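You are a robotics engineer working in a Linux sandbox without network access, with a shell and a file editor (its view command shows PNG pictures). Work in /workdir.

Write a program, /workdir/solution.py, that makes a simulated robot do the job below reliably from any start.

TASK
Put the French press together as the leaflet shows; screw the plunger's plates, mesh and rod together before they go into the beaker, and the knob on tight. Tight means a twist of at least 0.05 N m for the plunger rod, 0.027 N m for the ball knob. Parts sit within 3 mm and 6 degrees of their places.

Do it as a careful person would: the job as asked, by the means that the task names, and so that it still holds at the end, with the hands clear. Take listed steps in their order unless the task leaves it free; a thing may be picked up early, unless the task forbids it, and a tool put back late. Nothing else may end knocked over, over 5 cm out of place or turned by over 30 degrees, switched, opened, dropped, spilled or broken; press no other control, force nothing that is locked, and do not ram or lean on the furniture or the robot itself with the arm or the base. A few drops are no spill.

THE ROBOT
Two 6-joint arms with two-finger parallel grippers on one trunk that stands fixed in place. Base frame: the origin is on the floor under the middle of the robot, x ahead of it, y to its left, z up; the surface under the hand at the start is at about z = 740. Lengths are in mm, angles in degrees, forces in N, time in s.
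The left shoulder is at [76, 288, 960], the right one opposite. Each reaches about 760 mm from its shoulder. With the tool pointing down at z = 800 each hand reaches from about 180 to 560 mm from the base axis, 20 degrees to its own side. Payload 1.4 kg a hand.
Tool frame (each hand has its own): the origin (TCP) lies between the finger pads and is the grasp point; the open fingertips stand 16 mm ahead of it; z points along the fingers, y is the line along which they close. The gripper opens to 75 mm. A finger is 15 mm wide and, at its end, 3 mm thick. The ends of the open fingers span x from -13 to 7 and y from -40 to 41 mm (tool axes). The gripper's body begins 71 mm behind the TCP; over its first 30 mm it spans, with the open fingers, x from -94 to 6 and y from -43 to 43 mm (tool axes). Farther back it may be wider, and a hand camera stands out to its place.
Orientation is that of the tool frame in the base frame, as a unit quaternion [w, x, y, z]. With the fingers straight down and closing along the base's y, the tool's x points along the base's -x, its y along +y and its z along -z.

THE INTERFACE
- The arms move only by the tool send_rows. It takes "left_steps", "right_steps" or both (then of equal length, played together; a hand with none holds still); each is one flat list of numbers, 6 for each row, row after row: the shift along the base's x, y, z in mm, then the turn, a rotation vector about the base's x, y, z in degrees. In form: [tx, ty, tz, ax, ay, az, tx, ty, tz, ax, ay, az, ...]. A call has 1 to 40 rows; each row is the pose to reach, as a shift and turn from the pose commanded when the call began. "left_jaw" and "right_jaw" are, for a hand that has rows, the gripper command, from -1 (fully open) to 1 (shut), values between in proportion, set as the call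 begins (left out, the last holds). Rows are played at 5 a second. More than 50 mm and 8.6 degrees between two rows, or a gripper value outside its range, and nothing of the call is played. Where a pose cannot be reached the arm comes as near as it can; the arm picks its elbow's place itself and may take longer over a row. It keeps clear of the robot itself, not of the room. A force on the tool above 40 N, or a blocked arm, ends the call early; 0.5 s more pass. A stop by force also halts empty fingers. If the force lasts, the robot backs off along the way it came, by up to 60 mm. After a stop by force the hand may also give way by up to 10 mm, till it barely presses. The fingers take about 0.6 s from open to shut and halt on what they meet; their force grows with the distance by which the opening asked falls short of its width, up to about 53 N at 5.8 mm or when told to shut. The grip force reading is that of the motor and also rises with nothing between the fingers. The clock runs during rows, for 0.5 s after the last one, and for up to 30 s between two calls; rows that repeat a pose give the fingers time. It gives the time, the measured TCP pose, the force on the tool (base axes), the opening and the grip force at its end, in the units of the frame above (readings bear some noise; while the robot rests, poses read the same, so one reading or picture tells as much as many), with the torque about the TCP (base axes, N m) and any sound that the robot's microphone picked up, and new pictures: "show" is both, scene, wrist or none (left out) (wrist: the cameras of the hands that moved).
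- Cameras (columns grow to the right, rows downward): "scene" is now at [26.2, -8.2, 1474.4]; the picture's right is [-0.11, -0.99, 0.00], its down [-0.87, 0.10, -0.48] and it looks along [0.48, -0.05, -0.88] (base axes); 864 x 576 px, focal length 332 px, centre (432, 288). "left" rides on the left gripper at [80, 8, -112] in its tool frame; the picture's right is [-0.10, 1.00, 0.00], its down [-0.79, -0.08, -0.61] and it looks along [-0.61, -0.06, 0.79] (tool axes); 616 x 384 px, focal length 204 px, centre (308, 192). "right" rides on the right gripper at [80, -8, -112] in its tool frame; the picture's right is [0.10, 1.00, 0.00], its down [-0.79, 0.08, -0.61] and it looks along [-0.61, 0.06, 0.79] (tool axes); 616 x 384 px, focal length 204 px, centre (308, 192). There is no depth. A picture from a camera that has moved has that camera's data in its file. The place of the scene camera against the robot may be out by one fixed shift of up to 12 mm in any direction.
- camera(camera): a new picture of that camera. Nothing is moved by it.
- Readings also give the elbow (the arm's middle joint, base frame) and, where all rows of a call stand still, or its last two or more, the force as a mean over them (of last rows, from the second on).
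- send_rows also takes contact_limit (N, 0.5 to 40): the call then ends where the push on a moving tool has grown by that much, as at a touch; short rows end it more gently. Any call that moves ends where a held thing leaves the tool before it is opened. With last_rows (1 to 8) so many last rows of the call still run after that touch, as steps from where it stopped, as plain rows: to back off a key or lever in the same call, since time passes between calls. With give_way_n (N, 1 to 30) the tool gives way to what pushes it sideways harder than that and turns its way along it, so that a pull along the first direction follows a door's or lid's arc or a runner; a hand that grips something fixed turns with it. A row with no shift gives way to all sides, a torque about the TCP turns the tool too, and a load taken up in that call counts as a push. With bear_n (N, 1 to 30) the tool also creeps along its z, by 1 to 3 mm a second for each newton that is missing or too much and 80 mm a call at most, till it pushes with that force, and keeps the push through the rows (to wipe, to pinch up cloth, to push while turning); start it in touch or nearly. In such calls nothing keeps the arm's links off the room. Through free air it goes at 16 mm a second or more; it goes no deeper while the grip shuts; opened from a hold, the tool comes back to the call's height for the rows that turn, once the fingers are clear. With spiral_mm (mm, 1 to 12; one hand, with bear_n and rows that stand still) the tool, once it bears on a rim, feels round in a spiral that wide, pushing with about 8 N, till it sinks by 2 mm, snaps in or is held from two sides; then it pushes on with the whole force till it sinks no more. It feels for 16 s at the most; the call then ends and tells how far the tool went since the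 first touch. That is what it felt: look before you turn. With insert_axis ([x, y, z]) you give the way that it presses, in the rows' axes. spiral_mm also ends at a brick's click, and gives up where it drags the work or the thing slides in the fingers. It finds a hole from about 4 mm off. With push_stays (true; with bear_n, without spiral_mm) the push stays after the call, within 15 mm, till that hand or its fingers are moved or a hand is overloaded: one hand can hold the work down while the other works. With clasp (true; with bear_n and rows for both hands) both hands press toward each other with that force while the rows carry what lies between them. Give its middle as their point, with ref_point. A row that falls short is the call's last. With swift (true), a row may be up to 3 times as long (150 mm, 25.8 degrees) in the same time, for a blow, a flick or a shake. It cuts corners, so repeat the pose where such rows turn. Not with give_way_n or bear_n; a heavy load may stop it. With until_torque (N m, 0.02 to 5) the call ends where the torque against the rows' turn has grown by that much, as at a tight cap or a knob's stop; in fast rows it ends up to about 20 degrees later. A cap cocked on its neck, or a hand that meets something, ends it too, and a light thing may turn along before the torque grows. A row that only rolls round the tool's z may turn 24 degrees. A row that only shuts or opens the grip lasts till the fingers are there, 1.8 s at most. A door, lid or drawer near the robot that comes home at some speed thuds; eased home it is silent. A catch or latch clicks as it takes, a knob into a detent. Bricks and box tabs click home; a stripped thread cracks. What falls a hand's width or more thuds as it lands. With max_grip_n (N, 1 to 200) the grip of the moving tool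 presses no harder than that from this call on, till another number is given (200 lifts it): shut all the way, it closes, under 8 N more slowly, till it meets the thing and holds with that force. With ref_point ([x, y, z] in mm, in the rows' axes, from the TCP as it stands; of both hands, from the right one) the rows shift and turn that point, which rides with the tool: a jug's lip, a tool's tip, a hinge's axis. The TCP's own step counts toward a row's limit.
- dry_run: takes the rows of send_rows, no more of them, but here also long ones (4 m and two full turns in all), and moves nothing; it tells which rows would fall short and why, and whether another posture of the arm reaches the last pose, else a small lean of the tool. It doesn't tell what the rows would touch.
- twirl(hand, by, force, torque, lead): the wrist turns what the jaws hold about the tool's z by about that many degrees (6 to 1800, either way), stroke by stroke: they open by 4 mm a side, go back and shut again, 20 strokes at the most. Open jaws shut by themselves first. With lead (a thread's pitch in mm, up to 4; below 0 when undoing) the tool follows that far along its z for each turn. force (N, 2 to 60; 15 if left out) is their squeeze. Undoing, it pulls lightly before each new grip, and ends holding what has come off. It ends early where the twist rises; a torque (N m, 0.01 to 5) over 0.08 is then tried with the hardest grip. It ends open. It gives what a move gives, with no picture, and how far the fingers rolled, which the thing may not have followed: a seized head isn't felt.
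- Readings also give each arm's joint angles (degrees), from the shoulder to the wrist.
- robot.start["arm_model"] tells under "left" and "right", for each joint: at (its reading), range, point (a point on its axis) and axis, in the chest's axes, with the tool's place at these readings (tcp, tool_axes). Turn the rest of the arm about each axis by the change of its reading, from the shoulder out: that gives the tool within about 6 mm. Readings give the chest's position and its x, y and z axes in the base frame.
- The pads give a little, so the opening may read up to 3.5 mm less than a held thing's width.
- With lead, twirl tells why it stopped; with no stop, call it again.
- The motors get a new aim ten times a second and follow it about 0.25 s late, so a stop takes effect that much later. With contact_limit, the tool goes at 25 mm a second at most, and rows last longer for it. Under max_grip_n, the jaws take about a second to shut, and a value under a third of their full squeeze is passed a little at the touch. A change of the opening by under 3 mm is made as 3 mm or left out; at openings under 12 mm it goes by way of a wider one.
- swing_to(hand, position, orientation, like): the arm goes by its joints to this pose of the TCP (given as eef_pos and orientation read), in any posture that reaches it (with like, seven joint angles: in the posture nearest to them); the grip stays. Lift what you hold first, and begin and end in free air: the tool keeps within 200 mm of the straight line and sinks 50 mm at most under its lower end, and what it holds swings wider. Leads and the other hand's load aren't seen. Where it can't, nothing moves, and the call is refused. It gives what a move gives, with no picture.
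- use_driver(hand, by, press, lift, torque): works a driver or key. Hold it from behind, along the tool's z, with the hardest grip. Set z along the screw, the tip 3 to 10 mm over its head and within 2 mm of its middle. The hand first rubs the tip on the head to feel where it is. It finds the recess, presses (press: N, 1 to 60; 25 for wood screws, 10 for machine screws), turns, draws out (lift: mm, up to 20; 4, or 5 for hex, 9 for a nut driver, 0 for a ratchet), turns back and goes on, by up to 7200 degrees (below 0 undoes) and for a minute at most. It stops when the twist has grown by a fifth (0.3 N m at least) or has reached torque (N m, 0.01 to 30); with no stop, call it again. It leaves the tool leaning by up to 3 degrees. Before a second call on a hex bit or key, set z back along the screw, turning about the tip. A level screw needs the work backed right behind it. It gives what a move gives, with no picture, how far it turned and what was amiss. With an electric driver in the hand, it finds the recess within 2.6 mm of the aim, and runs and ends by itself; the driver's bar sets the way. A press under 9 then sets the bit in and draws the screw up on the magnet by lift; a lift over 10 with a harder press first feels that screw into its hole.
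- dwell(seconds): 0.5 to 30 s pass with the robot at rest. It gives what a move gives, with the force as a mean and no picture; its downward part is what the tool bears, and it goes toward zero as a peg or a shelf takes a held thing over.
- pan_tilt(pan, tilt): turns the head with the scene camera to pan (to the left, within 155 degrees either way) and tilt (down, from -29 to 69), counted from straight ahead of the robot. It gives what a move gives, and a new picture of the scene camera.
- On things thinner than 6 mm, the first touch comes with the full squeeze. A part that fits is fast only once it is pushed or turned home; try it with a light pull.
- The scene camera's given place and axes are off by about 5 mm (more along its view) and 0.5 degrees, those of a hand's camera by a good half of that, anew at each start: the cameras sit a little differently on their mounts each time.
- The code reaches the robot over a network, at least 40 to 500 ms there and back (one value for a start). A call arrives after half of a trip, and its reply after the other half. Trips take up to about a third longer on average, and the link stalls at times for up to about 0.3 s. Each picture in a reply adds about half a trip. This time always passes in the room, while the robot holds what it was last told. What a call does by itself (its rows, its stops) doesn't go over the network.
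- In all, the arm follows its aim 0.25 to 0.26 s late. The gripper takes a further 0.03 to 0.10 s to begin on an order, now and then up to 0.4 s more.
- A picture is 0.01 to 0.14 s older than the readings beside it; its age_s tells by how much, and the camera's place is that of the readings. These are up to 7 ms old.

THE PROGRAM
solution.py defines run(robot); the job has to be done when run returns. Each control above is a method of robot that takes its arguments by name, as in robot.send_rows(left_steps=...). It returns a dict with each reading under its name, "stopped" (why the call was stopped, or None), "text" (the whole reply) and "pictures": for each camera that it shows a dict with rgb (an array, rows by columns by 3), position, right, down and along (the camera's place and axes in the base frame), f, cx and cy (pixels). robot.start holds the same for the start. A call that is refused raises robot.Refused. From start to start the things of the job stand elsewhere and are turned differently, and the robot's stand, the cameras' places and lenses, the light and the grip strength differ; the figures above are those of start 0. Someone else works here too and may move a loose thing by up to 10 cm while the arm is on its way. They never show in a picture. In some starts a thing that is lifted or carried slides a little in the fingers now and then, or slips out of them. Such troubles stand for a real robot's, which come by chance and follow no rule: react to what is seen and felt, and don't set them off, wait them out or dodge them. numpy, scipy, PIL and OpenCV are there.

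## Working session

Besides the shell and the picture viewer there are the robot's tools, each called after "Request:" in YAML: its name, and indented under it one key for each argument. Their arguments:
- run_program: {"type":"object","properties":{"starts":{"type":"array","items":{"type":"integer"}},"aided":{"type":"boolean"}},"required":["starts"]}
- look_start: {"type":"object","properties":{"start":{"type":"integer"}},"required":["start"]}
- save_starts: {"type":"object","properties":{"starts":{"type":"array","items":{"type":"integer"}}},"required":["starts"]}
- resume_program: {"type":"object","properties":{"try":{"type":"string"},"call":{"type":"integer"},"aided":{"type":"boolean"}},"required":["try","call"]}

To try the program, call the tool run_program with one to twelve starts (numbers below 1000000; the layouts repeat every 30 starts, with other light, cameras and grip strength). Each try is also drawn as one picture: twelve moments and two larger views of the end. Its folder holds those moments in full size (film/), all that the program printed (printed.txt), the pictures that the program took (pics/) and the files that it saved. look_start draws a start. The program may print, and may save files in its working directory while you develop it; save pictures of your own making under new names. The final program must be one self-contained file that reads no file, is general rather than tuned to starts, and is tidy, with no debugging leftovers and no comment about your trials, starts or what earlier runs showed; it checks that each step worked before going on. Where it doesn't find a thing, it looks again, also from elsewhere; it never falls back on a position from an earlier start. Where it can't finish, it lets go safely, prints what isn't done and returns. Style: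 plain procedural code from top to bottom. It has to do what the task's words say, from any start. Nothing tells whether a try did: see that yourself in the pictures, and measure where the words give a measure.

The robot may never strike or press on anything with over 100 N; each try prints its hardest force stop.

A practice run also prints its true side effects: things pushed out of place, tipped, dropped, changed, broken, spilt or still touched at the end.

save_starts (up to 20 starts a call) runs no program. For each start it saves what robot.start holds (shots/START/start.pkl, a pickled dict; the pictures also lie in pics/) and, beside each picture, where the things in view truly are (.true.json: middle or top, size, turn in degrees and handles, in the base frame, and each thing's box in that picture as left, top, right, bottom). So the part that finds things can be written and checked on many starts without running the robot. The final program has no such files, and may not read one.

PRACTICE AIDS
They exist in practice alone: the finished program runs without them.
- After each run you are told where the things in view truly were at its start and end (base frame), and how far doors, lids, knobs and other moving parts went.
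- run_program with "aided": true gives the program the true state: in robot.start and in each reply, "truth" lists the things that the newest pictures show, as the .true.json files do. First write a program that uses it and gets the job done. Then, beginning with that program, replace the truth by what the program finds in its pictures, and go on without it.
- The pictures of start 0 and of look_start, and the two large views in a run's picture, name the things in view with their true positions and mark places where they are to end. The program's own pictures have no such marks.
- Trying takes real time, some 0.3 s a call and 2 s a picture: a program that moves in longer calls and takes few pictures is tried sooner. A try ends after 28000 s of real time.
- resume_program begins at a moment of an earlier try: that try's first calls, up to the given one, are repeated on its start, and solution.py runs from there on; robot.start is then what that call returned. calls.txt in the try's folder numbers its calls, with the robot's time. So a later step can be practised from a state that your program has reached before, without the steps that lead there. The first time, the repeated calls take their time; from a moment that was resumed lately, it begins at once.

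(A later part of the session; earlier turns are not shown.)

```bash
cd /workdir && tools/T 051 && wc -l src/*.py
```

```text
203: !stack_mesh !stack_spring_plate !recover !stack_spring_plate !stack_spring_plate !stack_spring_plate 
204: !stack_mesh !stack_spring_plate S-spr S-spr spr:3 
205: !stack_mesh S-mes !stack_spring_plate spr:12 
208: !stack_mesh mes:2 !stack_spring_plate !stack_spring_plate !stack_spring_plate !stack_spring_plate 
214: !stack_mesh !stack_spring_plate spr:4 
   84 src/10_geometry.py
  127 src/20_shapes.py
  141 src/30_vision.py
  104 src/40_arm.py
  202 src/50_motion.py
  115 src/60_survey.py
  247 src/65_finding.py
  353 src/70_skills.py
  190 src/80_job.py
   74 src/90_run.py
 1637 total
```

```bash
cd /workdir && cat exp/flat.py exp/short.py && cat runs/051_start214/log.txt | cut -c1-220 | head -220
```

```text
_DONE=set()
_plain_bring=bring
def bring(job,arm,*a,**k):
    load=arm['load']; n=load['name']; rng=np.random.default_rng(int(abs(job['robot'].start['left_eef_pos'][0])*100)+len(n))
    first=n not in _DONE; _DONE.add(n)
    if first and (n=='mesh' or n=='spring plate' and rng.random()<0.6):
        to=heading(job['trays'][1][:3,3]-load['home'])+rng.uniform(-12,12)
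        place=load['home']+rng.uniform(41,56)*level(to)+UP*9
        move(arm,shifted(aim_pose(arm),(place-spot(load,0))*[1,1,0]))
        steer(arm,load['in_hand'][:3,3],place,1.5)
        log('DROP at',place); set_fingers(arm,66); raise_hand(arm,30)
        raise Mishap('forced drop')
    return _plain_bring(job,arm,*a,**k)
_plain_grip_at=grip_at
def grip_at(arm,part,guide,*a):
    if part['turns']>3 and ('w',part['name']) not in _DONE:
        _DONE.add(('w',part['name'])); put_at(part,shifted(part['pose'],35*level(arm['joints'][0]*1000)))
        raise Mishap('forced loss')
    return _plain_grip_at(arm,part,guide,*a)
_plain_work_place=work_place
def work_place(job,part,arms):
    p=_plain_work_place(job,part,arms)
    return p+[25*(p[0]>325),0,0]
STEPS=[STEPS[0],STEPS[3],STEPS[4]]
[4 9] fit_arm [-0.3 -0.4 -0.3 -0.8 -0.4  2.1] [ 0.3 -0.6 -0.3] [array([ 535.5, -209.4]), array([479.8, 293.6])] []
[8 20] fit_arm [ 0.  -0.8  0.4 -0.7 -0.4  2.5] [ 8.4  2.6 -2.5] [array([ 535.2, -208.2]), array([477.5, 295.6])] []
[8 20] cal left [ 0.  -0.8  0.4 -0.7 -0.4  2.5] [-0.9  1.3  1.4] 5
[8 20] find bottom plate True 0.98 [1, 3, 5, 7] [431.9 340.3 744. ] | 432 341 744 t0 y-90
[8 20] find spring plate True 0.99 [1, 3, 5, 7] [521.9 250.8 756. ] | 522 252 756 t0 y-90
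[8 20] find rod True 0.8 [1, 3, 5, 7] [432.9 250.  744. ] | 432 251 744 t0 y-90
[8 20] find mesh True 0.92 [1, 3, 5, 7] [522.1 340.9 756. ] | 522 342 756 t0 y-90
[10 50] fit_arm [ 0.2 -0.3 -0.2  0.8 -0.1 -2. ] [ 1.6 -0.2  0.6] [array([ 534.6, -207.3]), array([480.8, 297. ])] []
[14 61] fit_arm [-0.2 -0.  -0.2  1.9 -0.3 -2.8] [23.3  4.9 -5. ] [array([ 534.3, -205.3]), array([477.1, 299.8])] []
[14 61] cal right [-0.2 -0.  -0.2  1.9 -0.3 -2.8] [ 2.8  0.7 -4.1] 5
[14 61] find lid True 0.87 [11, 13, 15, 17] [ 479.2 -245.3  744. ] | 481 -248 744 t0 y-98
[14 61] find collar True 0.79 [11, 13, 15, 17] [ 588.6 -162.7  744. ] | 590 -167 744 t0 y-98
[14 61] find knob True 0.98 [11, 13, 15, 17] [ 495.2 -151.7  744. ] | 495 -153 744 t0 y-98
[14 61] find beaker True 0.66 [11, 13, 15, 17] [ 576.5 -260.5  744. ] | 576 -262 744 t0 y-98
[16 76] find frame True 0.69 [20, 21] [549.5  21.4 740. ] | 550 21 740 t0 y-14
[26 92] touch_table [379.6 -18.9 739.7]
[35 104] touch_table [ 302.5 -121.7  739.8]
[35 104] fit_arm [-0.1 -0.1 -0.2  1.9 -0.3 -2.8] [22.2  4.5 -5. ] [array([ 534.2, -204.6]), array([475.8, 300.6])] [np.float64(740.0), np.float64(740.0)]
[46 126] touch_table [377.  -22.9 740.7]
[56 139] touch_table [304.4 123.3 739.7]
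[56 139] fit_arm [-0.  -0.5  0.5 -1.  -0.4  2.5] [ 8.5  3.3 -0.6] [array([ 535.2, -207.2]), array([476.9, 296.6])] [np.float64(740.0), np.float64(740.0)]
[56 139] SURVEY  
[56 139] best_stance pitch 0 twist 15
[57 145]   v22 stand mesh [521.5 342.9 756. ] m 0.96 76  y 0 dz -0.0 | 522 342 756 t0 y-90
[58 147]   v23 stand mesh [521.7 343.  756. ] m 0.9 95  y 0 dz -0.4 | 522 342 756 t0 y-90
[64 152]   v24 stand mesh [521.9 342.1 756. ] m 0.9 106  y 0 dz 0.5 | 522 342 756 t0 y-90
[65 155]   v25 held mesh [521.9 343.5 756. ] m 0.56 80  in [-3.   0.2  6. ] [0.1 0.1] lean 0.0 op 48.6 | 522 342 757 t1 y-90
[67 158]   v26 held mesh [520.7 343.2 783.5] m 0.6 81  in [-3.   0.2  6. ] [0.3 0.2] lean 0.5 op 48.6 | 520 342 784 t1 y-90
[67 158] take mesh  
[72 164] DROP at [488.3 302.5 765. ]
[74 167] !!! stack_mesh Mishap('forced drop') 
[78 175] find mesh True 0.96 [27, 28] [489.5 304.3 744. ] | 489 303 744 t0 y-89
[81 180] RECOVER False 
[81 180] best_stance pitch 0 twist 0
[82 184]   v29 stand mesh [488.8 303.4 744. ] m 0.98 74  y 0 dz -0.3 | 489 303 744 t0 y-89
[83 186]   v30 stand mesh [489.1 302.4 744. ] m 0.91 90  y 0 dz 0.9 | 489 303 744 t0 y-89
[92 194]   v31 stand mesh [488.8 301.9 744. ] m 0.84 101  y 0 dz 1.6 | 489 303 744 t0 y-89
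[93 197]   v32 held mesh [489.2 302.8 744. ] m 0.75 84  in [-1.3 -0.5 14.6] [0.3 0.1] lean 0.1 op 50.6 | 489 303 744 t0 y-89
[95 200]   v33 held mesh [488.5 301.1 762.5] m 0.75 84  in [-1.3 -0.5 14.6] [0.3 0. ] lean 0.3 op 50.6 | 488 302 762 t0 y-89
[95 200] take mesh  
[95 200] best_stance pitch 0 twist 15
[96 202]   v34 held mesh [460.4 350.6 799.4] m 0.7 84  in [-1.3 -0.5 14.7] [0.2 0. ] lean 0.3 op 50.6 | 460 350 799 t0 y-69
[96 202]   v34 stand bottom plate [431.2 341.5 744. ] m 0.93 169  y 90 dz 0.3 | 432 341 744 t0 y-90
[98 205]   v35 held mesh [431.6 343.5 786. ] m 0.84 84  in [-1.3 -0.5 14.8] [ 0.3 -0. ] lean 0.3 op 50.6 | 431 344 786 t0 y-69
[98 205]   v35 stand bottom plate [431.5 340.3 744. ] m 0.79 80  y 90 dz -0.7 | 432 341 744 t0 y-90
[101 207]   v36 held mesh [431.5 340.2 779.1] m 0.83 84  in [-1.3 -0.5 14.9] [ 0.3 -0. ] lean 0.4 op 50.6 | 432 341 779 t0 y-69
[101 207]   v36 stand bottom plate [431.2 340.3 744. ] m 0.69 71  y 89 dz -0.6 | 432 341 744 t0 y-90
[107 214] feel_down bottom plate 20.18 
[107 214] thread_on bottom plate 9.82 
[110 218] let_go  
[110 218] sits mesh bottom plate True 
[110 218]   v37 stand mesh [430.3 340.1 754. ] m 0.98 72  y 21 dz 1.2 | 431 340 754 t0 y-69
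[110 218] STACK_MESH  
[110 218] best_stance pitch 0 twist -30
[111 222]   v38 stand spring plate [514.8 256.9 756. ] m 0.78 89  y 52 dz 1.4 | 516 256 737 t41 y-98
[112 224]   v39 stand spring plate [514.7 259.4 756. ] m 0.47 91  y 52 dz 1.3 | 516 256 737 t41 y-98
[115 226]   v40 stand spring plate [514.  260.6 756. ] m 0.42 92  y 53 dz -1.6 | 516 256 737 t41 y-98
[116 229]   v41 held spring plate [514.9 260.4 756. ] m 0.42 92 NO! in [-2.   0.   7.7] [-0.1 -0.1] lean 0.0 op 50.5 | 516 256 738 t40 y-97
[118 232]   v42 held spring plate [512.3 260.7 785.3] m 0.37 92 NO! in [-2.   0.   7.7] [-0.1 -0.1] lean 0.7 op 50.5 | 515 257 766 t40 y-97
[118 232] take spring plate  
[118 232] best_stance pitch 0 twist 15
[119 236]   v43 held spring plate [457.1 348.1 797.5] m 0.4 92 NO! in [-2.   0.   7.7] [-0.1 -0.1] lean 0.6 op 50.5 | 460 349 779 t40 y-40
[119 236]   v43 stand mesh [430.3 340.1 754. ] m 0.98 78  y 21 dz 0.8 | 431 340 754 t0 y-69
[121 238]   v44 held spring plate [431.6 341.5 786.8] m 0.39 92 NO! in [-2.   0.   7.7] [-0.1 -0.1] lean 0.3 op 50.5 | 435 343 768 t40 y-40
[121 238]   v44 stand mesh [430.4 339.3 754. ] m 0.91 48  y 21 dz 0.8 | 431 340 754 t0 y-69
[125 242]   v45 held spring plate [430.  339.  780.1] m 0.4 92 NO! in [-2.   0.   7.7] [-0.1 -0.1] lean 0.2 op 50.5 | 433 340 761 t40 y-40
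[125 242]   v45 stand mesh [430.7 339.9 754. ] m 0.88 37  y 21 dz 2.1 | 431 340 754 t0 y-69
[130 246]   v46 held spring plate [431.9 339.9 779.1] m 0.4 92 NO! in [-2.   0.   7.7] [-0.1 -0.1] lean 0.1 op 50.5 | 435 341 760 t40 y-40
[130 246]   v46 stand mesh [430.5 340.6 754. ] m 0.99 39  y 21 dz 1.4 | 431 340 754 t0 y-69
[134 250]   v47 held spring plate [430.6 340.2 779.2] m 0.43 92 NO! in [-2.   0.   7.7] [-0.1 -0.1] lean 0.0 op 50.5 | 434 341 760 t40 y-40
[134 250]   v47 stand mesh [430.5 340.8 754. ] m 0.9 37  y 21 dz 2.4 | 431 340 754 t0 y-69
[140 257] feel_down mesh 19.31 
[141 257]   v48 held spring plate [429.5 340.6 774. ] m 0.43 92 NO! in [-2.   0.   7.7] [-0.1 -0.1] lean 0.0 op 50.5 | 433 341 755 t40 y-40
[141 257]   v48 stand mesh [430.8 340.9 754. ] m 0.93 35  y 21 dz 2.7 | 431 340 754 t0 y-69
[143 258]   v49 held spring plate [429.4 340.4 774.6] m 0.42 92 NO! in [-2.   0.   7.7] [-0.1 -0.1] lean 0.0 op 50.5 | 433 341 755 t40 y-40
[143 258]   v49 stand mesh [430.9 340.9 754. ] m 0.92 35  y 21 dz 2.4 | 431 340 754 t0 y-69
[148 263]   v50 held spring plate [432.3 341.2 778.2] m 0.37 92 NO! in [-2.   0.   7.7] [-0.1 -0.1] lean 0.1 op 50.5 | 436 341 759 t40 y-40
[148 263]   v50 stand mesh [430.5 341.1 754. ] m 0.93 39  y 21 dz 1.3 | 431 340 754 t0 y-69
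[152 268] feel_down mesh 19.89 
[153 268]   v51 held spring plate [430.2 341.1 774.5] m 0.38 92 NO! in [-2.   0.   7.7] [-0.1 -0.1] lean 0.1 op 50.5 | 434 341 756 t40 y-40
[153 268]   v51 stand mesh [430.4 341.7 754. ] m 0.96 35  y 21 dz 0.8 | 431 340 754 t0 y-69
[155 270]   v52 held spring plate [429.9 341.2 774.8] m 0.44 92 NO! in [-2.   0.   7.7] [-0.1 -0.1] lean 0.1 op 50.5 | 434 341 756 t40 y-40
[155 270]   v52 stand mesh [430.4 341.7 754. ] m 0.93 35  y 21 dz 1.6 | 431 341 754 t0 y-69
[157 271]   v53 held spring plate [432.7 342.9 779.2] m 0.36 92 NO! in [-2.   0.   7.7] [-0.1 -0.1] lean 0.1 op 50.5 | 437 343 760 t40 y-40
[157 271]   v53 stand mesh [430.5 341.6 754. ] m 0.89 44  y 21 dz 1.6 | 431 341 754 t0 y-69
[160 275] feel_down mesh 22.75 
[161 275]   v54 held spring plate [433.3 343.2 777.6] m 0.37 92 NO! in [-2.   0.   7.7] [-0.1 -0.1] lean 0.1 op 50.5 | 437 343 758 t40 y-40
[161 275]   v54 stand mesh [429.9 341.4 754. ] m 0.84 45  y 21 dz 2.6 | 431 341 754 t0 y-69
[163 277]   v55 held spring plate [432.5 343.2 777.6] m 0.39 92 NO! in [-2.   0.   7.7] [-0.1 -0.1] lean 0.2 op 50.5 | 436 343 759 t40 y-40
[163 277]   v55 stand mesh [431.  341.5 754. ] m 0.91 41  y 21 dz 1.9 | 431 341 754 t0 y-69
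[167 281]   v56 held spring plate [431.9 342.5 779.6] m 0.41 92 NO! in [-2.   0.   7.7] [-0.1 -0.1] lean 0.3 op 50.5 | 436 343 760 t40 y-40
[167 281]   v56 stand mesh [431.1 340.8 754. ] m 0.91 40  y 21 dz 2.2 | 431 341 754 t0 y-69
[173 288] feel_down mesh 19.87 
[174 288]   v57 held spring plate [430.4 341.2 774.6] m 0.43 92 NO! in [-2.   0.   7.7] [-0.1 -0.1] lean 0.3 op 50.5 | 433 343 756 t40 y-40
[174 288]   v57 stand mesh [431.7 340.3 754. ] m 0.98 37  y 21 dz 2.2 | 431 341 754 t0 y-69
[176 289]   v58 held spring plate [431.3 341.  775.8] m 0.43 92 NO! in [-2.   0.   7.7] [-0.1 -0.1] lean 0.2 op 50.5 | 435 343 757 t40 y-40
[176 289]   v58 stand mesh [431.5 339.9 754. ] m 0.94 39  y 21 dz 2.8 | 432 341 754 t0 y-69
[180 293]   v59 held spring plate [434.2 340.1 779. ] m 0.37 92 NO! in [-2.   0.   7.7] [-0.1 -0.1] lean 0.1 op 50.5 | 438 342 760 t40 y-40
[180 293]   v59 stand mesh [431.6 339.8 754. ] m 0.92 43  y 21 dz 1.8 | 432 341 754 t0 y-69
[186 300] feel_down mesh 20.15 
[187 300]   v60 held spring plate [432.3 339.9 774.9] m 0.43 92 NO! in [-2.   0.   7.7] [-0.1 -0.1] lean 0.2 op 50.5 | 435 341 756 t40 y-40
[187 300]   v60 stand mesh [432.  340.7 754. ] m 0.96 35  y 21 dz 2.3 | 432 341 754 t0 y-69
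[189 301]   v61 held spring plate [431.9 340.8 775. ] m 0.42 92 NO! in [-2.   0.   7.7] [-0.1 -0.1] lean 0.2 op 50.5 | 435 341 756 t40 y-40
[189 301]   v61 stand mesh [431.8 341.9 754. ] m 0.93 35  y 21 dz 1.7 | 432 341 754 t0 y-69
[194 306]   v62 held spring plate [435.1 343.4 779.3] m 0.39 92 NO! in [-2.   0.   7.7] [-0.1 -0.1] lean 0.2 op 50.5 | 439 343 760 t40 y-40
[194 306]   v62 stand mesh [432.2 342.3 754. ] m 0.9 45  y 21 dz 2.6 | 433 341 754 t0 y-69
[200 313] feel_down mesh 20.88 
[201 313]   v63 held spring plate [433.1 343.6 775.5] m 0.41 92 NO! in [-2.   0.   7.7] [-0.1 -0.1] lean 0.7 op 50.5 | 436 344 757 t39 y-40
[201 313]   v63 stand mesh [432.7 342.1 754. ] m 0.96 38  y 21 dz 2.0 | 433 341 754 t0 y-69
[203 314]   v64 held spring plate [433.1 343.4 775.7] m 0.41 92 NO! in [-2.   0.   7.7] [-0.1 -0.1] lean 0.7 op 50.5 | 436 344 757 t39 y-40
[203 314]   v64 stand mesh [432.9 342.  754. ] m 0.93 39  y 21 dz 2.3 | 433 341 754 t0 y-69
[208 319]   v65 held spring plate [436.4 342.6 778.3] m 0.42 92 NO! in [-2.   0.   7.7] [-0.1 -0.1] lean 0.5 op 50.5 | 440 344 759 t39 y-39
[208 319]   v65 stand mesh [435.6 341.1 754. ] m 0.93 41  y 21 dz 1.0 | 435 342 754 t0 y-68
[213 324]   v66 held spring plate [441.4 341.1 781.9] m 0.39 92 NO! in [-2.   0.   7.7] [-0.1 -0.1] lean 0.1 op 50.5 | 445 343 763 t40 y-40
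[213 324]   v66 stand mesh [435.5 340.9 754. ] m 0.84 49  y 21 dz 1.9 | 435 342 754 t0 y-68
[215 325]   v67 held spring plate [439.3 340.9 779.4] m 0.38 92 NO! in [-2.   0.   7.7] [-0.1 -0.1] lean 0.1 op 50.5 | 443 343 760 t40 y-39
[215 325]   v67 stand mesh [435.5 341.  754. ] m 0.9 46  y 21 dz 1.4 | 435 342 754 t0 y-68
[221 332] feel_down mesh 20.02 
[222 332]   v68 held spring plate [436.4 340.9 774.4] m 0.47 92  in [-2.   0.   6.8] [-0.1 -0. ] lean 1.0 op 50.5 | 440 342 757 t38 y-39
[222 332]   v68 stand mesh [435.9 342.  754. ] m 0.96 36  y 21 dz 0.1 | 436 342 754 t0 y-68
[224 334]   v69 held spring plate [436.4 341.  774.7] m 0.45 92 NO! in [-2.   0.   6.8] [-0.1 -0. ] lean 1.0 op 50.5 | 440 342 757 t38 y-39
[224 334]   v69 stand mesh [436.1 342.2 754. ] m 0.87 35  y 21 dz 1.1 | 436 342 754 t0 y-68
[229 338]   v70 held spring plate [440.  343.  776.3] m 0.42 92 NO! in [-2.   0.   6.8] [-0.1 -0. ] lean 0.6 op 50.5 | 443 343 758 t39 y-39
[229 338]   v70 stand mesh [438.7 343.9 754. ] m 0.98 37  y 21 dz 0.6 | 439 343 754 t0 y-68
[232 341]   v71 held spring plate [442.4 345.3 779. ] m 0.4 92 NO! in [-2.   0.   6.8] [-0.1 -0. ] lean 0.4 op 50.5 | 446 345 760 t39 y-39
[232 341]   v71 stand mesh [438.6 343.6 754. ] m 0.84 48  y 21 dz 1.0 | 439 343 754 t0 y-68
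[237 347] feel_down mesh 23.11 
[238 347]   v72 held spring plate [441.7 344.6 776.8] m 0.42 92 NO! in [-2.   0.   6.8] [-0.1 -0. ] lean 0.5 op 50.5 | 445 345 759 t39 y-39
[238 347]   v72 stand mesh [439.4 343.3 754. ] m 0.99 41  y 21 dz 1.9 | 439 343 754 t0 y-68
[240 348]   v73 held spring plate [441.6 344.9 777.2] m 0.4 92 NO! in [-2.   0.   6.8] [-0.1 -0. ] lean 0.5 op 50.5 | 445 345 759 t39 y-39
[240 348]   v73 stand mesh [439.5 343.8 754. ] m 0.96 40  y 21 dz 1.9 | 439 343 754 t0 y-68
[245 353]   v74 held spring plate [443.6 343.7 778.6] m 0.4 92 NO! in [-2.   0.   6.8] [-0.1 -0. ] lean 0.5 op 50.5 | 447 345 760 t39 y-39
[245 353]   v74 stand mesh [440.3 342.7 754. ] m 0.89 46  y 21 dz 2.4 | 440 343 754 t0 y-68
[248 355]   v75 held spring plate [444.1 342.7 778.5] m 0.43 92 NO! in [-2.   0.   6.8] [-0.1 -0. ] lean 0.4 op 50.5 | 447 344 760 t39 y-39
[248 355]   v75 stand mesh [440.6 342.3 754. ] m 0.88 46  y 21 dz 1.1 | 440 343 754 t0 y-68
[253 361] feel_down mesh 21.96 
[254 361]   v76 held spring plate [443.6 341.8 776.1] m 0.43 92 NO! in [-2.   0.   6.8] [-0.1 -0. ] lean 1.0 op 50.4 | 447 343 759 t36 y-38
[254 361]   v76 stand mesh [441.  342.8 754. ] m 0.98 39  y 21 dz 1.2 | 441 343 754 t0 y-68
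[256 363]   v77 held spring plate [443.5 341.7 776.3] m 0.43 92 NO! in [-2.   0.   6.8] [-0.1 -0. ] lean 1.0 op 50.4 | 447 343 759 t36 y-38
[256 363]   v77 stand mesh [441.2 342.7 754. ] m 0.93 38  y 21 dz 1.5 | 441 343 754 t0 y-68
[261 367]   v78 held spring plate [441.4 341.9 778.9] m 0.48 92  in [-2.   0.   6.1] [-0.2 -0.1] lean 0.5 op 50.4 | 445 343 760 t36 y-38
[261 367]   v78 stand mesh [441.3 343.3 754. ] m 0.93 37  y 21 dz 2.3 | 441 343 754 t0 y-68
[266 372]   v79 held spring plate [441.2 341.9 779.2] m 0.43 92 NO! in [-2.   0.   6.1] [-0.2 -0.1] lean 0.4 op 50.4 | 445 343 761 t36 y-38
[266 372]   v79 stand mesh [440.7 343.4 754. ] m 0.96 37  y 21 dz 3.0 | 441 343 754 t0 y-68
[270 376]   v80 held spring plate [439.4 342.3 778.8] m 0.49 92  in [-2.   0.   6.3] [-0.2 -0. ] lean 0.5 op 50.4 | 443 343 761 t36 y-38
[270 376]   v80 stand mesh [441.1 343.9 754. ] m 0.93 34  y 21 dz 1.4 | 441 343 754 t0 y-68
[275 380]   v81 held spring plate [441.  342.6 779.6] m 0.41 92 NO! in [-2.   0.   6.3] [-0.2 -0. ] lean 0.3 op 50.4 | 445 343 762 t37 y-38
[275 380]   v81 stand mesh [440.5 344.2 754. ] m 0.96 36  y 21 dz 3.2 | 441 343 754 t0 y-68
[280 386] feel_down mesh 21.49 
[281 386]   v82 held spring plate [440.6 343.8 775.2] m 0.42 92 NO! in [-2.   0.   6.3] [-0.2 -0. ] lean 0.1 op 50.4 | 444 344 757 t37 y-39
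[281 386]   v82 stand mesh [440.7 344.4 754. ] m 0.9 35  y 21 dz 1.9 | 441 343 754 t0 y-68
[283 388]   v83 held spring plate [438.6 343.3 775.9] m 0.45 92 NO! in [-2.   0.   6.3] [-0.2 -0. ] lean 0.4 op 50.4 | 442 343 758 t36 y-38
[283 388]   v83 stand mesh [440.9 344.2 754. ] m 0.84 34  y 21 dz 0.2 | 441 343 754 t0 y-68
[288 392]   v84 held spring plate [440.  343.  779.7] m 0.47 92  in [-2.   0.   6.2] [-0.2 -0.1] lean 0.3 op 50.4 | 444 344 761 t36 y-38
[288 392]   v84 stand mesh [441.1 343.8 754. ] m 0.88 37  y 21 dz 1.5 | 441 343 754 t0 y-68
[292 397] feel_down mesh 21.22 
[293 397]   v85 held spring plate [440.2 342.6 774.8] m 0.43 92 NO! in [-2.   0.   6.2] [-0.2 -0.1] lean 0.3 op 50.4 | 444 344 757 t37 y-39
[293 397]   v85 stand mesh [440.9 343.3 754. ] m 0.93 35  y 21 dz 1.1 | 441 343 754 t0 y-68
[295 399]   v86 held spring plate [438.6 343.  776. ] m 0.44 92 NO! in [-2.   0.   6.2] [-0.2 -0.1] lean 0.2 op 50.4 | 442 343 758 t37 y-38
[295 399]   v86 stand mesh [440.7 343.9 754. ] m 0.81 34  y 21 dz 2.4 | 441 343 754 t0 y-68
[299 402]   v87 held spring plate [438.1 342.3 779. ] m 0.44 92 NO! in [-2.   0.   6.2] [-0.2 -0.1] lean 0.7 op 50.4 | 442 343 761 t36 y-38
[299 402]   v87 stand mesh [440.8 343.3 754. ] m 0.96 33  y 21 dz -0.2 | 441 343 754 t0 y-68
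[304 408] feel_down mesh 19.52 
[305 408]   v88 held spring plate [438.5 341.3 773.2] m 0.49 92  in [-2.  -0.   6.3] [-0.2 -0.1] lean 0.1 op 50.4 | 442 343 755 t37 y-38
[305 408]   v88 stand mesh [441.3 342.6 754. ] m 0.95 32  y 21 dz -0.3 | 441 343 754 t0 y-68
[307 410]   v89 held spring plate [436.6 341.9 773.8] m 0.44 92 NO! in [-2.  -0.   6.3] [-0.2 -0.1] lean 0.4 op 50.4 | 440 343 756 t36 y-38
[307 410]   v89 stand mesh [440.9 343.3 754. ] m 0.92 31  y 21 dz -0.9 | 441 343 754 t0 y-68
[312 415]   v90 held spring plate [441.1 340.9 780. ] m 0.41 92 NO! in [-2.  -0.   6.3] [-0.2 -0.1] lean 0.2 op 50.4 | 445 343 762 t37 y-38
[312 415]   v90 stand mesh [441.1 342.4 754. ] m 0.88 36  y 21 dz 2.8 | 441 343 754 t0 y-68
[317 419]   v91 held spring plate [439.3 339.6 777.6] m 0.45 92 NO! in [-2.  -0.   6.3] [-0.2 -0.1] lean 0.3 op 50.4 | 443 341 760 t36 y-38
[317 419]   v91 stand mesh [441.1 342.7 754. ] m 0.93 32  y 21 dz 1.8 | 441 343 754 t0 y-68
[321 424] feel_down mesh 20.48 
[322 424]   v92 held spring plate [440.8 340.  774.2] m 0.42 92 NO! in [-2.  -0.   6.3] [-0.2 -0.1] lean 0.1 op 50.4 | 444 341 756 t37 y-38
[322 424]   v92 stand mesh [441.2 343.  754. ] m 0.95 33  y 21 dz 0.7 | 441 343 754 t0 y-68
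[324 426]   v93 held spring plate [439.1 340.  774.1] m 0.47 92  in [-2.   0.   6.4] [-0.1 -0. ] lean 0.3 op 50.4 | 443 341 756 t36 y-38
[324 426]   v93 stand mesh [440.9 343.2 754. ] m 0.95 30  y 21 dz 0.7 | 441 343 754 t0 y-68
[328 429]   v94 held spring plate [440.8 344.3 778.7] m 0.45 92 NO! in [-2.   0.   6.4] [-0.1 -0. ] lean 0.4 op 50.4 | 445 344 761 t36 y-38
[328 429]   v94 stand mesh [440.5 344.7 754. ] m 0.88 38  y 21 dz 2.3 | 441 343 754 t0 y-68
[330 431]   v95 held spring plate [440.6 346.3 778.9] m 0.42 92 NO! in [-2.   0.   6.4] [-0.1 -0. ] lean 0.4 op 50.4 | 444 346 761 t36 y-38
[330 431]   v95 stand mesh [440.7 344.7 754. ] m 0.89 40  y 21 dz 2.7 | 441 343 754 t0 y-68
[336 438] feel_down mesh 20.38 
[337 438]   v96 held spring plate [439.5 345.1 774. ] m 0.47 92  in [-2.   0.   6.4] [-0.2 -0.1] lean 0.3 op 50.4 | 443 346 757 t36 y-38
[337 438]   v96 stand mesh [441.3 343.4 754. ] m 0.95 35  y 21 dz -0.7 | 441 343 754 t0 y-68
[339 440]   v97 held spring plate [439.3 345.1 774.3] m 0.49 92  in [-2.  -0.   6.4] [-0.2 -0.1] lean 0.3 op 50.4 | 443 346 757 t36 y-38
[339 440]   v97 stand mesh [441.4 343.3 754. ] m 0.93 36  y 21 dz 1.7 | 441 343 754 t0 y-68
[344 445]   v98 held spring plate [441.4 344.5 777.2] m 0.44 92 NO! in [-2.  -0.   6.4] [-0.2 -0.1] lean 0.3 op 50.4 | 445 346 759 t36 y-38
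[344 445]   v98 stand mesh [441.5 342.7 754. ] m 0.9 40  y 21 dz 2.5 | 441 344 754 t0 y-68
[349 449]   v99 held spring plate [443.3 344.4 779.3] m 0.42 92 NO! in [-2.  -0.   6.4] [-0.2 -0.1] lean 0.1 op 50.4 | 447 346 761 t37 y-38
[349 449]   v99 stand mesh [441.5 342.6 754. ] m 0.9 45  y 21 dz 1.3 | 441 344 754 t0 y-68
[353 454] feel_down mesh 22.08 
[354 454]   v100 held spring plate [442.5 343.8 776.3] m 0.43 92 NO! in [-2.  -0.   6.4] [-0.2 -0.1] lean 0.1 op 50.4 | 446 345 758 t37 y-38
[354 454]   v100 stand mesh [441.5 343.2 754. ] m 0.93 38  y 21 dz 3.0 | 442 344 754 t0 y-68
[356 456]   v101 held spring plate [441.5 343.9 776.3] m 0.51 92  in [-2.  -0.   6.4] [-0.1 -0. ] lean 0.3 op 50.4 | 445 345 758 t36 y-38
[356 456]   v101 stand mesh [441.6 343.6 754. ] m 0.98 38  y 21 dz 1.7 | 442 344 754 t0 y-68
[361 461]   v102 held spring plate [438.4 344.2 778.3] m 0.41 92 NO! in [-2.  -0.   6.4] [-0.1 -0. ] lean 0.4 op 50.4 | 442 345 760 t36 y-38
[361 461]   v102 stand mesh [441.3 344.2 754. ] m 0.95 37  y 21 dz 2.6 | 442 344 754 t0 y-68
[367 468] feel_down mesh 18.45 
[368 468]   v103 held spring plate [437.8 344.5 772. ] m 0.52 92  in [-2.  -0.   6.4] [-0.2 -0. ] lean 0.1 op 50.4 | 441 345 755 t37 y-38
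[368 468]   v103 stand mesh [441.6 344.7 754. ] m 0.95 34  y 21 dz 1.5 | 442 344 754 t0 y-68
[369 469] !!! stack_spring_plate Mishap("the spring plate doesn't go onto the mesh") 
[373 474] RECOVER False 
[373 474] take spring plate  
[373 474] best_stance pitch 0 twist 0
[374 476]   v104 held spring plate [469.6 347.7 800. ] m 0.4 92 NO! in [-2.  -0.   6.4] [-0.2 -0. ] lean 0.1 op 50.4 | 473 348 782 t37 y-52
[374 476]   v104 stand mesh [441.6 343.2 754. ] m 0.97 78  y 21 dz 0.4 | 442 344 754 t0 y-68
[376 479]   v105 held spring plate [441.5 342.2 787.4] m 0.42 92 NO! in [-2.  -0.   6.4] [-0.2 -0. ] lean 0.2 op 50.4 | 445 343 769 t37 y-53
[376 479]   v105 stand mesh [441.8 343.1 754. ] m 0.86 44  y 21 dz 2.8 | 442 344 754 t0 y-68
[381 484]   v106 held spring plate [441.4 343.  779.3] m 0.48 92  in [-2.  -0.   6.4] [-0.1 -0. ] lean 0.2 op 50.4 | 445 343 761 t37 y-53
[381 484]   v106 stand mesh [441.7 344.1 754. ] m 0.98 37  y 21 dz 1.7 | 442 344 754 t0 y-68
[384 486]   v107 held spring plate [441.5 343.7 778.3] m 0.43 92 NO! in [-2.  -0.   6.4] [-0.1 -0. ] lean 0.1 op 50.4 | 445 343 760 t37 y-53
[384 486]   v107 stand mesh [441.6 344.7 754. ] m 0.9 37  y 21 dz 2.4 | 442 344 754 t0 y-68
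[389 491]   v108 held spring plate [442.3 345.7 778.9] m 0.44 92 NO! in [-2.  -0.   6.4] [-0.1 -0. ] lean 0.2 op 50.4 | 446 344 761 t37 y-53
[389 491]   v108 stand mesh [441.2 345.7 754. ] m 0.98 41  y 21 dz 2.3 | 442 344 754 t0 y-68
[394 496]   v109 held spring plate [441.5 346.2 779.5] m 0.47 92  in [-2.  -0.   6.3] [-0.2 -0. ] lean 0.1 op 50.4 | 446 345 761 t37 y-53
[394 496]   v109 stand mesh [441.2 345.4 754. ] m 0.98 39  y 21 dz 0.9 | 442 344 754 t0 y-68
[400 503] feel_down mesh 19.86 
[401 503]   v110 held spring plate [439.7 345.3 773.2] m 0.48 92  in [-2.  -0.   6.3] [-0.2 -0. ] lean 0.4 op 50.4 | 443 345 756 t36 y-53
[401 503]   v110 stand mesh [442.  344.9 754. ] m 0.95 34  y 21 dz 2.1 | 442 344 754 t0 y-68
[403 505]   v111 held spring plate [440.2 345.1 774.3] m 0.46 92  in [-2.   0.   6.2] [-0.2 -0.1] lean 0.4 op 50.4 | 444 345 756 t36 y-53
[403 505]   v111 stand mesh [442.1 344.9 754. ] m 0.92 34  y 21 dz 2.8 | 442 344 754 t0 y-68
```

```bash
cd /workdir && tail -25 runs/051_start214/log.txt | cut -c1-200; for s in 203 205 208; do echo == $s; grep -n -E "DROP|spring plate|!!!|RECOVER" runs/051_start$s/log.txt | cut -c1-200 | head -14; done
```

```text
[411 513]   v113 held spring plate [442.6 344.  778.4] m 0.46 92 NO! in [-2.   0.   6.2] [-0.2 -0.1] lean 0.5 op 50.4 | 446 344 760 t36 y-52
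[411 513]   v113 stand mesh [442.3 343.5 754. ] m 0.9 38  y 21 dz 1.6 | 442 344 754 t0 y-68
[417 520] feel_down mesh 21.45 
[418 520]   v114 held spring plate [442.4 343.8 774.9] m 0.49 92  in [-2.  -0.   6.2] [-0.2 -0. ] lean 0.3 op 50.4 | 446 344 757 t36 y-52
[418 520]   v114 stand mesh [442.5 344.2 754. ] m 0.98 36  y 21 dz 2.0 | 442 344 754 t0 y-68
[420 521]   v115 held spring plate [442.4 343.6 775.2] m 0.42 92 NO! in [-2.  -0.   6.2] [-0.2 -0. ] lean 0.3 op 50.4 | 446 344 757 t36 y-52
[420 521]   v115 stand mesh [442.9 344.  754. ] m 0.98 36  y 21 dz 2.0 | 443 344 754 t0 y-68
[425 526]   v116 held spring plate [446.7 344.8 779. ] m 0.45 92 NO! in [-2.  -0.   6.2] [-0.2 -0. ] lean 0.1 op 50.4 | 450 344 761 t37 y-52
[425 526]   v116 stand mesh [442.4 344.4 754. ] m 0.85 48  y 21 dz 0.9 | 443 344 754 t0 y-68
[430 531]   v117 held spring plate [444.4 344.5 778.5] m 0.47 92  in [-2.  -0.   6.2] [-0.2 -0. ] lean 0.4 op 50.4 | 448 344 761 t36 y-53
[430 531]   v117 stand mesh [442.4 344.2 754. ] m 0.91 42  y 21 dz 1.7 | 443 344 754 t0 y-68
[436 538] feel_down mesh 20.93 
[437 538]   v118 held spring plate [442.1 344.7 774.7] m 0.45 92 NO! in [-2.  -0.   6.2] [-0.2 -0. ] lean 0.7 op 50.4 | 446 344 757 t36 y-52
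[437 538]   v118 stand mesh [442.6 344.9 754. ] m 0.98 35  y 21 dz 1.8 | 443 344 754 t0 y-68
[439 539]   v119 held spring plate [445.2 344.9 776.4] m 0.46 92  in [-2.   0.   6.2] [-0.2 -0. ] lean 0.3 op 50.4 | 449 344 759 t36 y-52
[439 539]   v119 stand mesh [444.3 344.9 754. ] m 0.9 38  y 21 dz 1.9 | 444 344 754 t0 y-68
[442 542]   v120 held spring plate [447.6 345.5 777.7] m 0.46 92 NO! in [-2.   0.   6.2] [-0.2 -0. ] lean 0.2 op 50.4 | 451 345 760 t36 y-52
[442 542]   v120 stand mesh [444.4 345.2 754. ] m 0.92 46  y 21 dz 1.9 | 444 344 754 t0 y-68
[451 553] feel_down mesh 10.96 
[451 553] thread_on mesh 9.04 
[454 557] let_go  
[454 557] sits spring plate mesh True 
[454 557]   v121 stand spring plate [444.6 348.4 756. ] m 0.63 86  y 103 dz -0.1 | 480 352 741 t20 y-46
[454 557] STACK_SPRING_PLATE  
[455 561] real 537.09 cpu 88.32
== 203
5:[8 22] find spring plate True 0.88 [1, 3, 5, 7] [496.4 155.6 756. ] | 495 150 756 t0 y-90
30:[69 165] DROP at [469.  201.2 765. ]
31:[71 168] !!! stack_mesh Mishap('forced drop') 
33:[78 182] RECOVER False 
55:[109 226]   v38 stand spring plate [488.  145.4 756. ] m 0.45 89 NO! y 53 dz -0.7 | 485 143 737 t34 y-105
56:[112 234] find spring plate True 0.65 [39, 40] [487.9 147.  756. ] | 485 143 737 t34 y-105
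58:[113 241]   v41 stand spring plate [486.4 145.9 756. ] m 0.69 89  y 72 dz -1.0 | 485 143 737 t34 y-105
59:[114 243]   v42 stand spring plate [485.8 146.  756. ] m 0.48 91  y 72 dz 0.8 | 485 143 737 t34 y-105
60:[117 246]   v43 stand spring plate [485.7 144.1 756. ] m 0.43 92  y 70 dz -0.5 | 485 143 737 t34 y-105
61:[122 258] find spring plate True 0.63 [45, 46] [487.5 145.5 756. ] | 485 142 737 t34 y-104
63:[123 266]   v47 stand spring plate [486.1 145.7 756. ] m 0.69 88  y 37 dz -0.8 | 485 142 737 t34 y-104
64:[124 268]   v48 stand spring plate [485.9 144.  756. ] m 0.45 90  y 70 dz 0.8 | 485 142 737 t34 y-104
65:[129 273]   v49 stand spring plate [485.  143.8 756. ] m 0.43 92  y 71 dz -0.0 | 485 142 737 t34 y-104
66:[130 276]   v50 held spring plate [485.8 143.  756. ] m 0.45 92 NO! in [0.2 0.  8. ] [ 0.  -0.1] lean 0.0 op 48.3 | 485 141 738 t33 y-104
== 205
5:[8 25] find spring plate True 0.93 [1, 3, 5, 7] [446.5 155.8 756. ] | 445 150 756 t0 y-90
30:[69 188] DROP at [414.8 205.6 765. ]
31:[71 192] !!! stack_mesh Mishap('forced drop') 
33:[78 208] RECOVER False 
56:[105 260]   v38 stand spring plate [437.1 156.4 756. ] m 0.52 89  y 39 dz -0.5 | 436 151 742 t40 y-102
57:[106 262]   v39 stand spring plate [436.8 158.  756. ] m 0.44 91  y 44 dz 1.3 | 436 151 742 t40 y-102
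58:[108 264]   v40 stand spring plate [437.7 156.2 756. ] m 0.35 92 NO! y 42 dz 1.2 | 436 151 742 t40 y-102
59:[111 274] find spring plate True 0.75 [41, 42] [435.9 157.  756. ] | 436 151 742 t40 y-102
61:[112 280]   v43 stand spring plate [437.5 158.7 756. ] m 0.66 88  y 6 dz 1.4 | 436 151 742 t40 y-102
62:[113 282]   v44 stand spring plate [437.  159.6 756. ] m 0.45 91  y 9 dz 0.4 | 436 151 742 t40 y-102
63:[115 285]   v45 stand spring plate [435.9 160.2 756. ] m 0.39 92  y 9 dz 1.0 | 436 151 742 t40 y-102
64:[116 288]   v46 held spring plate [436.5 160.3 756. ] m 0.43 92 NO! in [-1.2  0.   6. ] [-0.2 -0.1] lean 0.0 op 49.9 | 437 152 743 t39 y-101
65:[118 293]   v47 held spring plate [433.7 160.  786.5] m 0.39 92 NO! in [-1.2  0.   6. ] [-0.2 -0.1] lean 0.7 op 49.9 | 435 153 773 t38 y-101
66:[118 293] take spring plate  
== 208
5:[8 19] find spring plate True 0.96 [1, 3, 5, 7] [561.2 200.1 756. ] | 562 200 756 t0 y-90
30:[68 161] DROP at [531.4 257.1 765. ]
31:[70 164] !!! stack_mesh Mishap('forced drop') 
33:[77 178] RECOVER False 
74:[145 257]   v47 stand spring plate [554.4 204.8 756. ] m 0.48 89  y 21 dz -0.7 | 558 207 737 t41 y-96
75:[146 258]   v48 stand spring plate [554.7 206.7 756. ] m 0.38 91  y 21 dz 0.5 | 558 207 737 t41 y-96
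76:[152 264]   v49 stand spring plate [557.8 206.  756. ] m 0.38 92  y 33 dz 0.1 | 558 207 737 t41 y-96
77:[157 277] find spring plate True 0.69 [51, 52] [562.2 210.2 756. ] | 560 211 742 t36 y-77
79:[158 287]   v53 stand spring plate [562.3 209.2 756. ] m 0.46 89  y 22 dz 0.0 | 560 211 742 t36 y-77
80:[159 289]   v54 stand spring plate [560.6 207.8 756. ] m 0.44 91  y 47 dz 0.4 | 560 211 742 t36 y-77
81:[162 292]   v55 stand spring plate [561.5 207.4 756. ] m 0.48 92  y 48 dz 0.0 | 560 211 742 t36 y-77
82:[167 308] find spring plate False 0 [57, 58]  | 559 220 737 t90 y-132
83:[168 313] find spring plate True 0.52 [57, 58, 59] [571.2 224.  756. ] | 559 220 737 t90 y-132
85:[169 325]   v60 stand spring plate [566.5 211.6 756. ] m 0.33 89 NO! y 42 dz 0.5 | 559 220 737 t90 y-132
```

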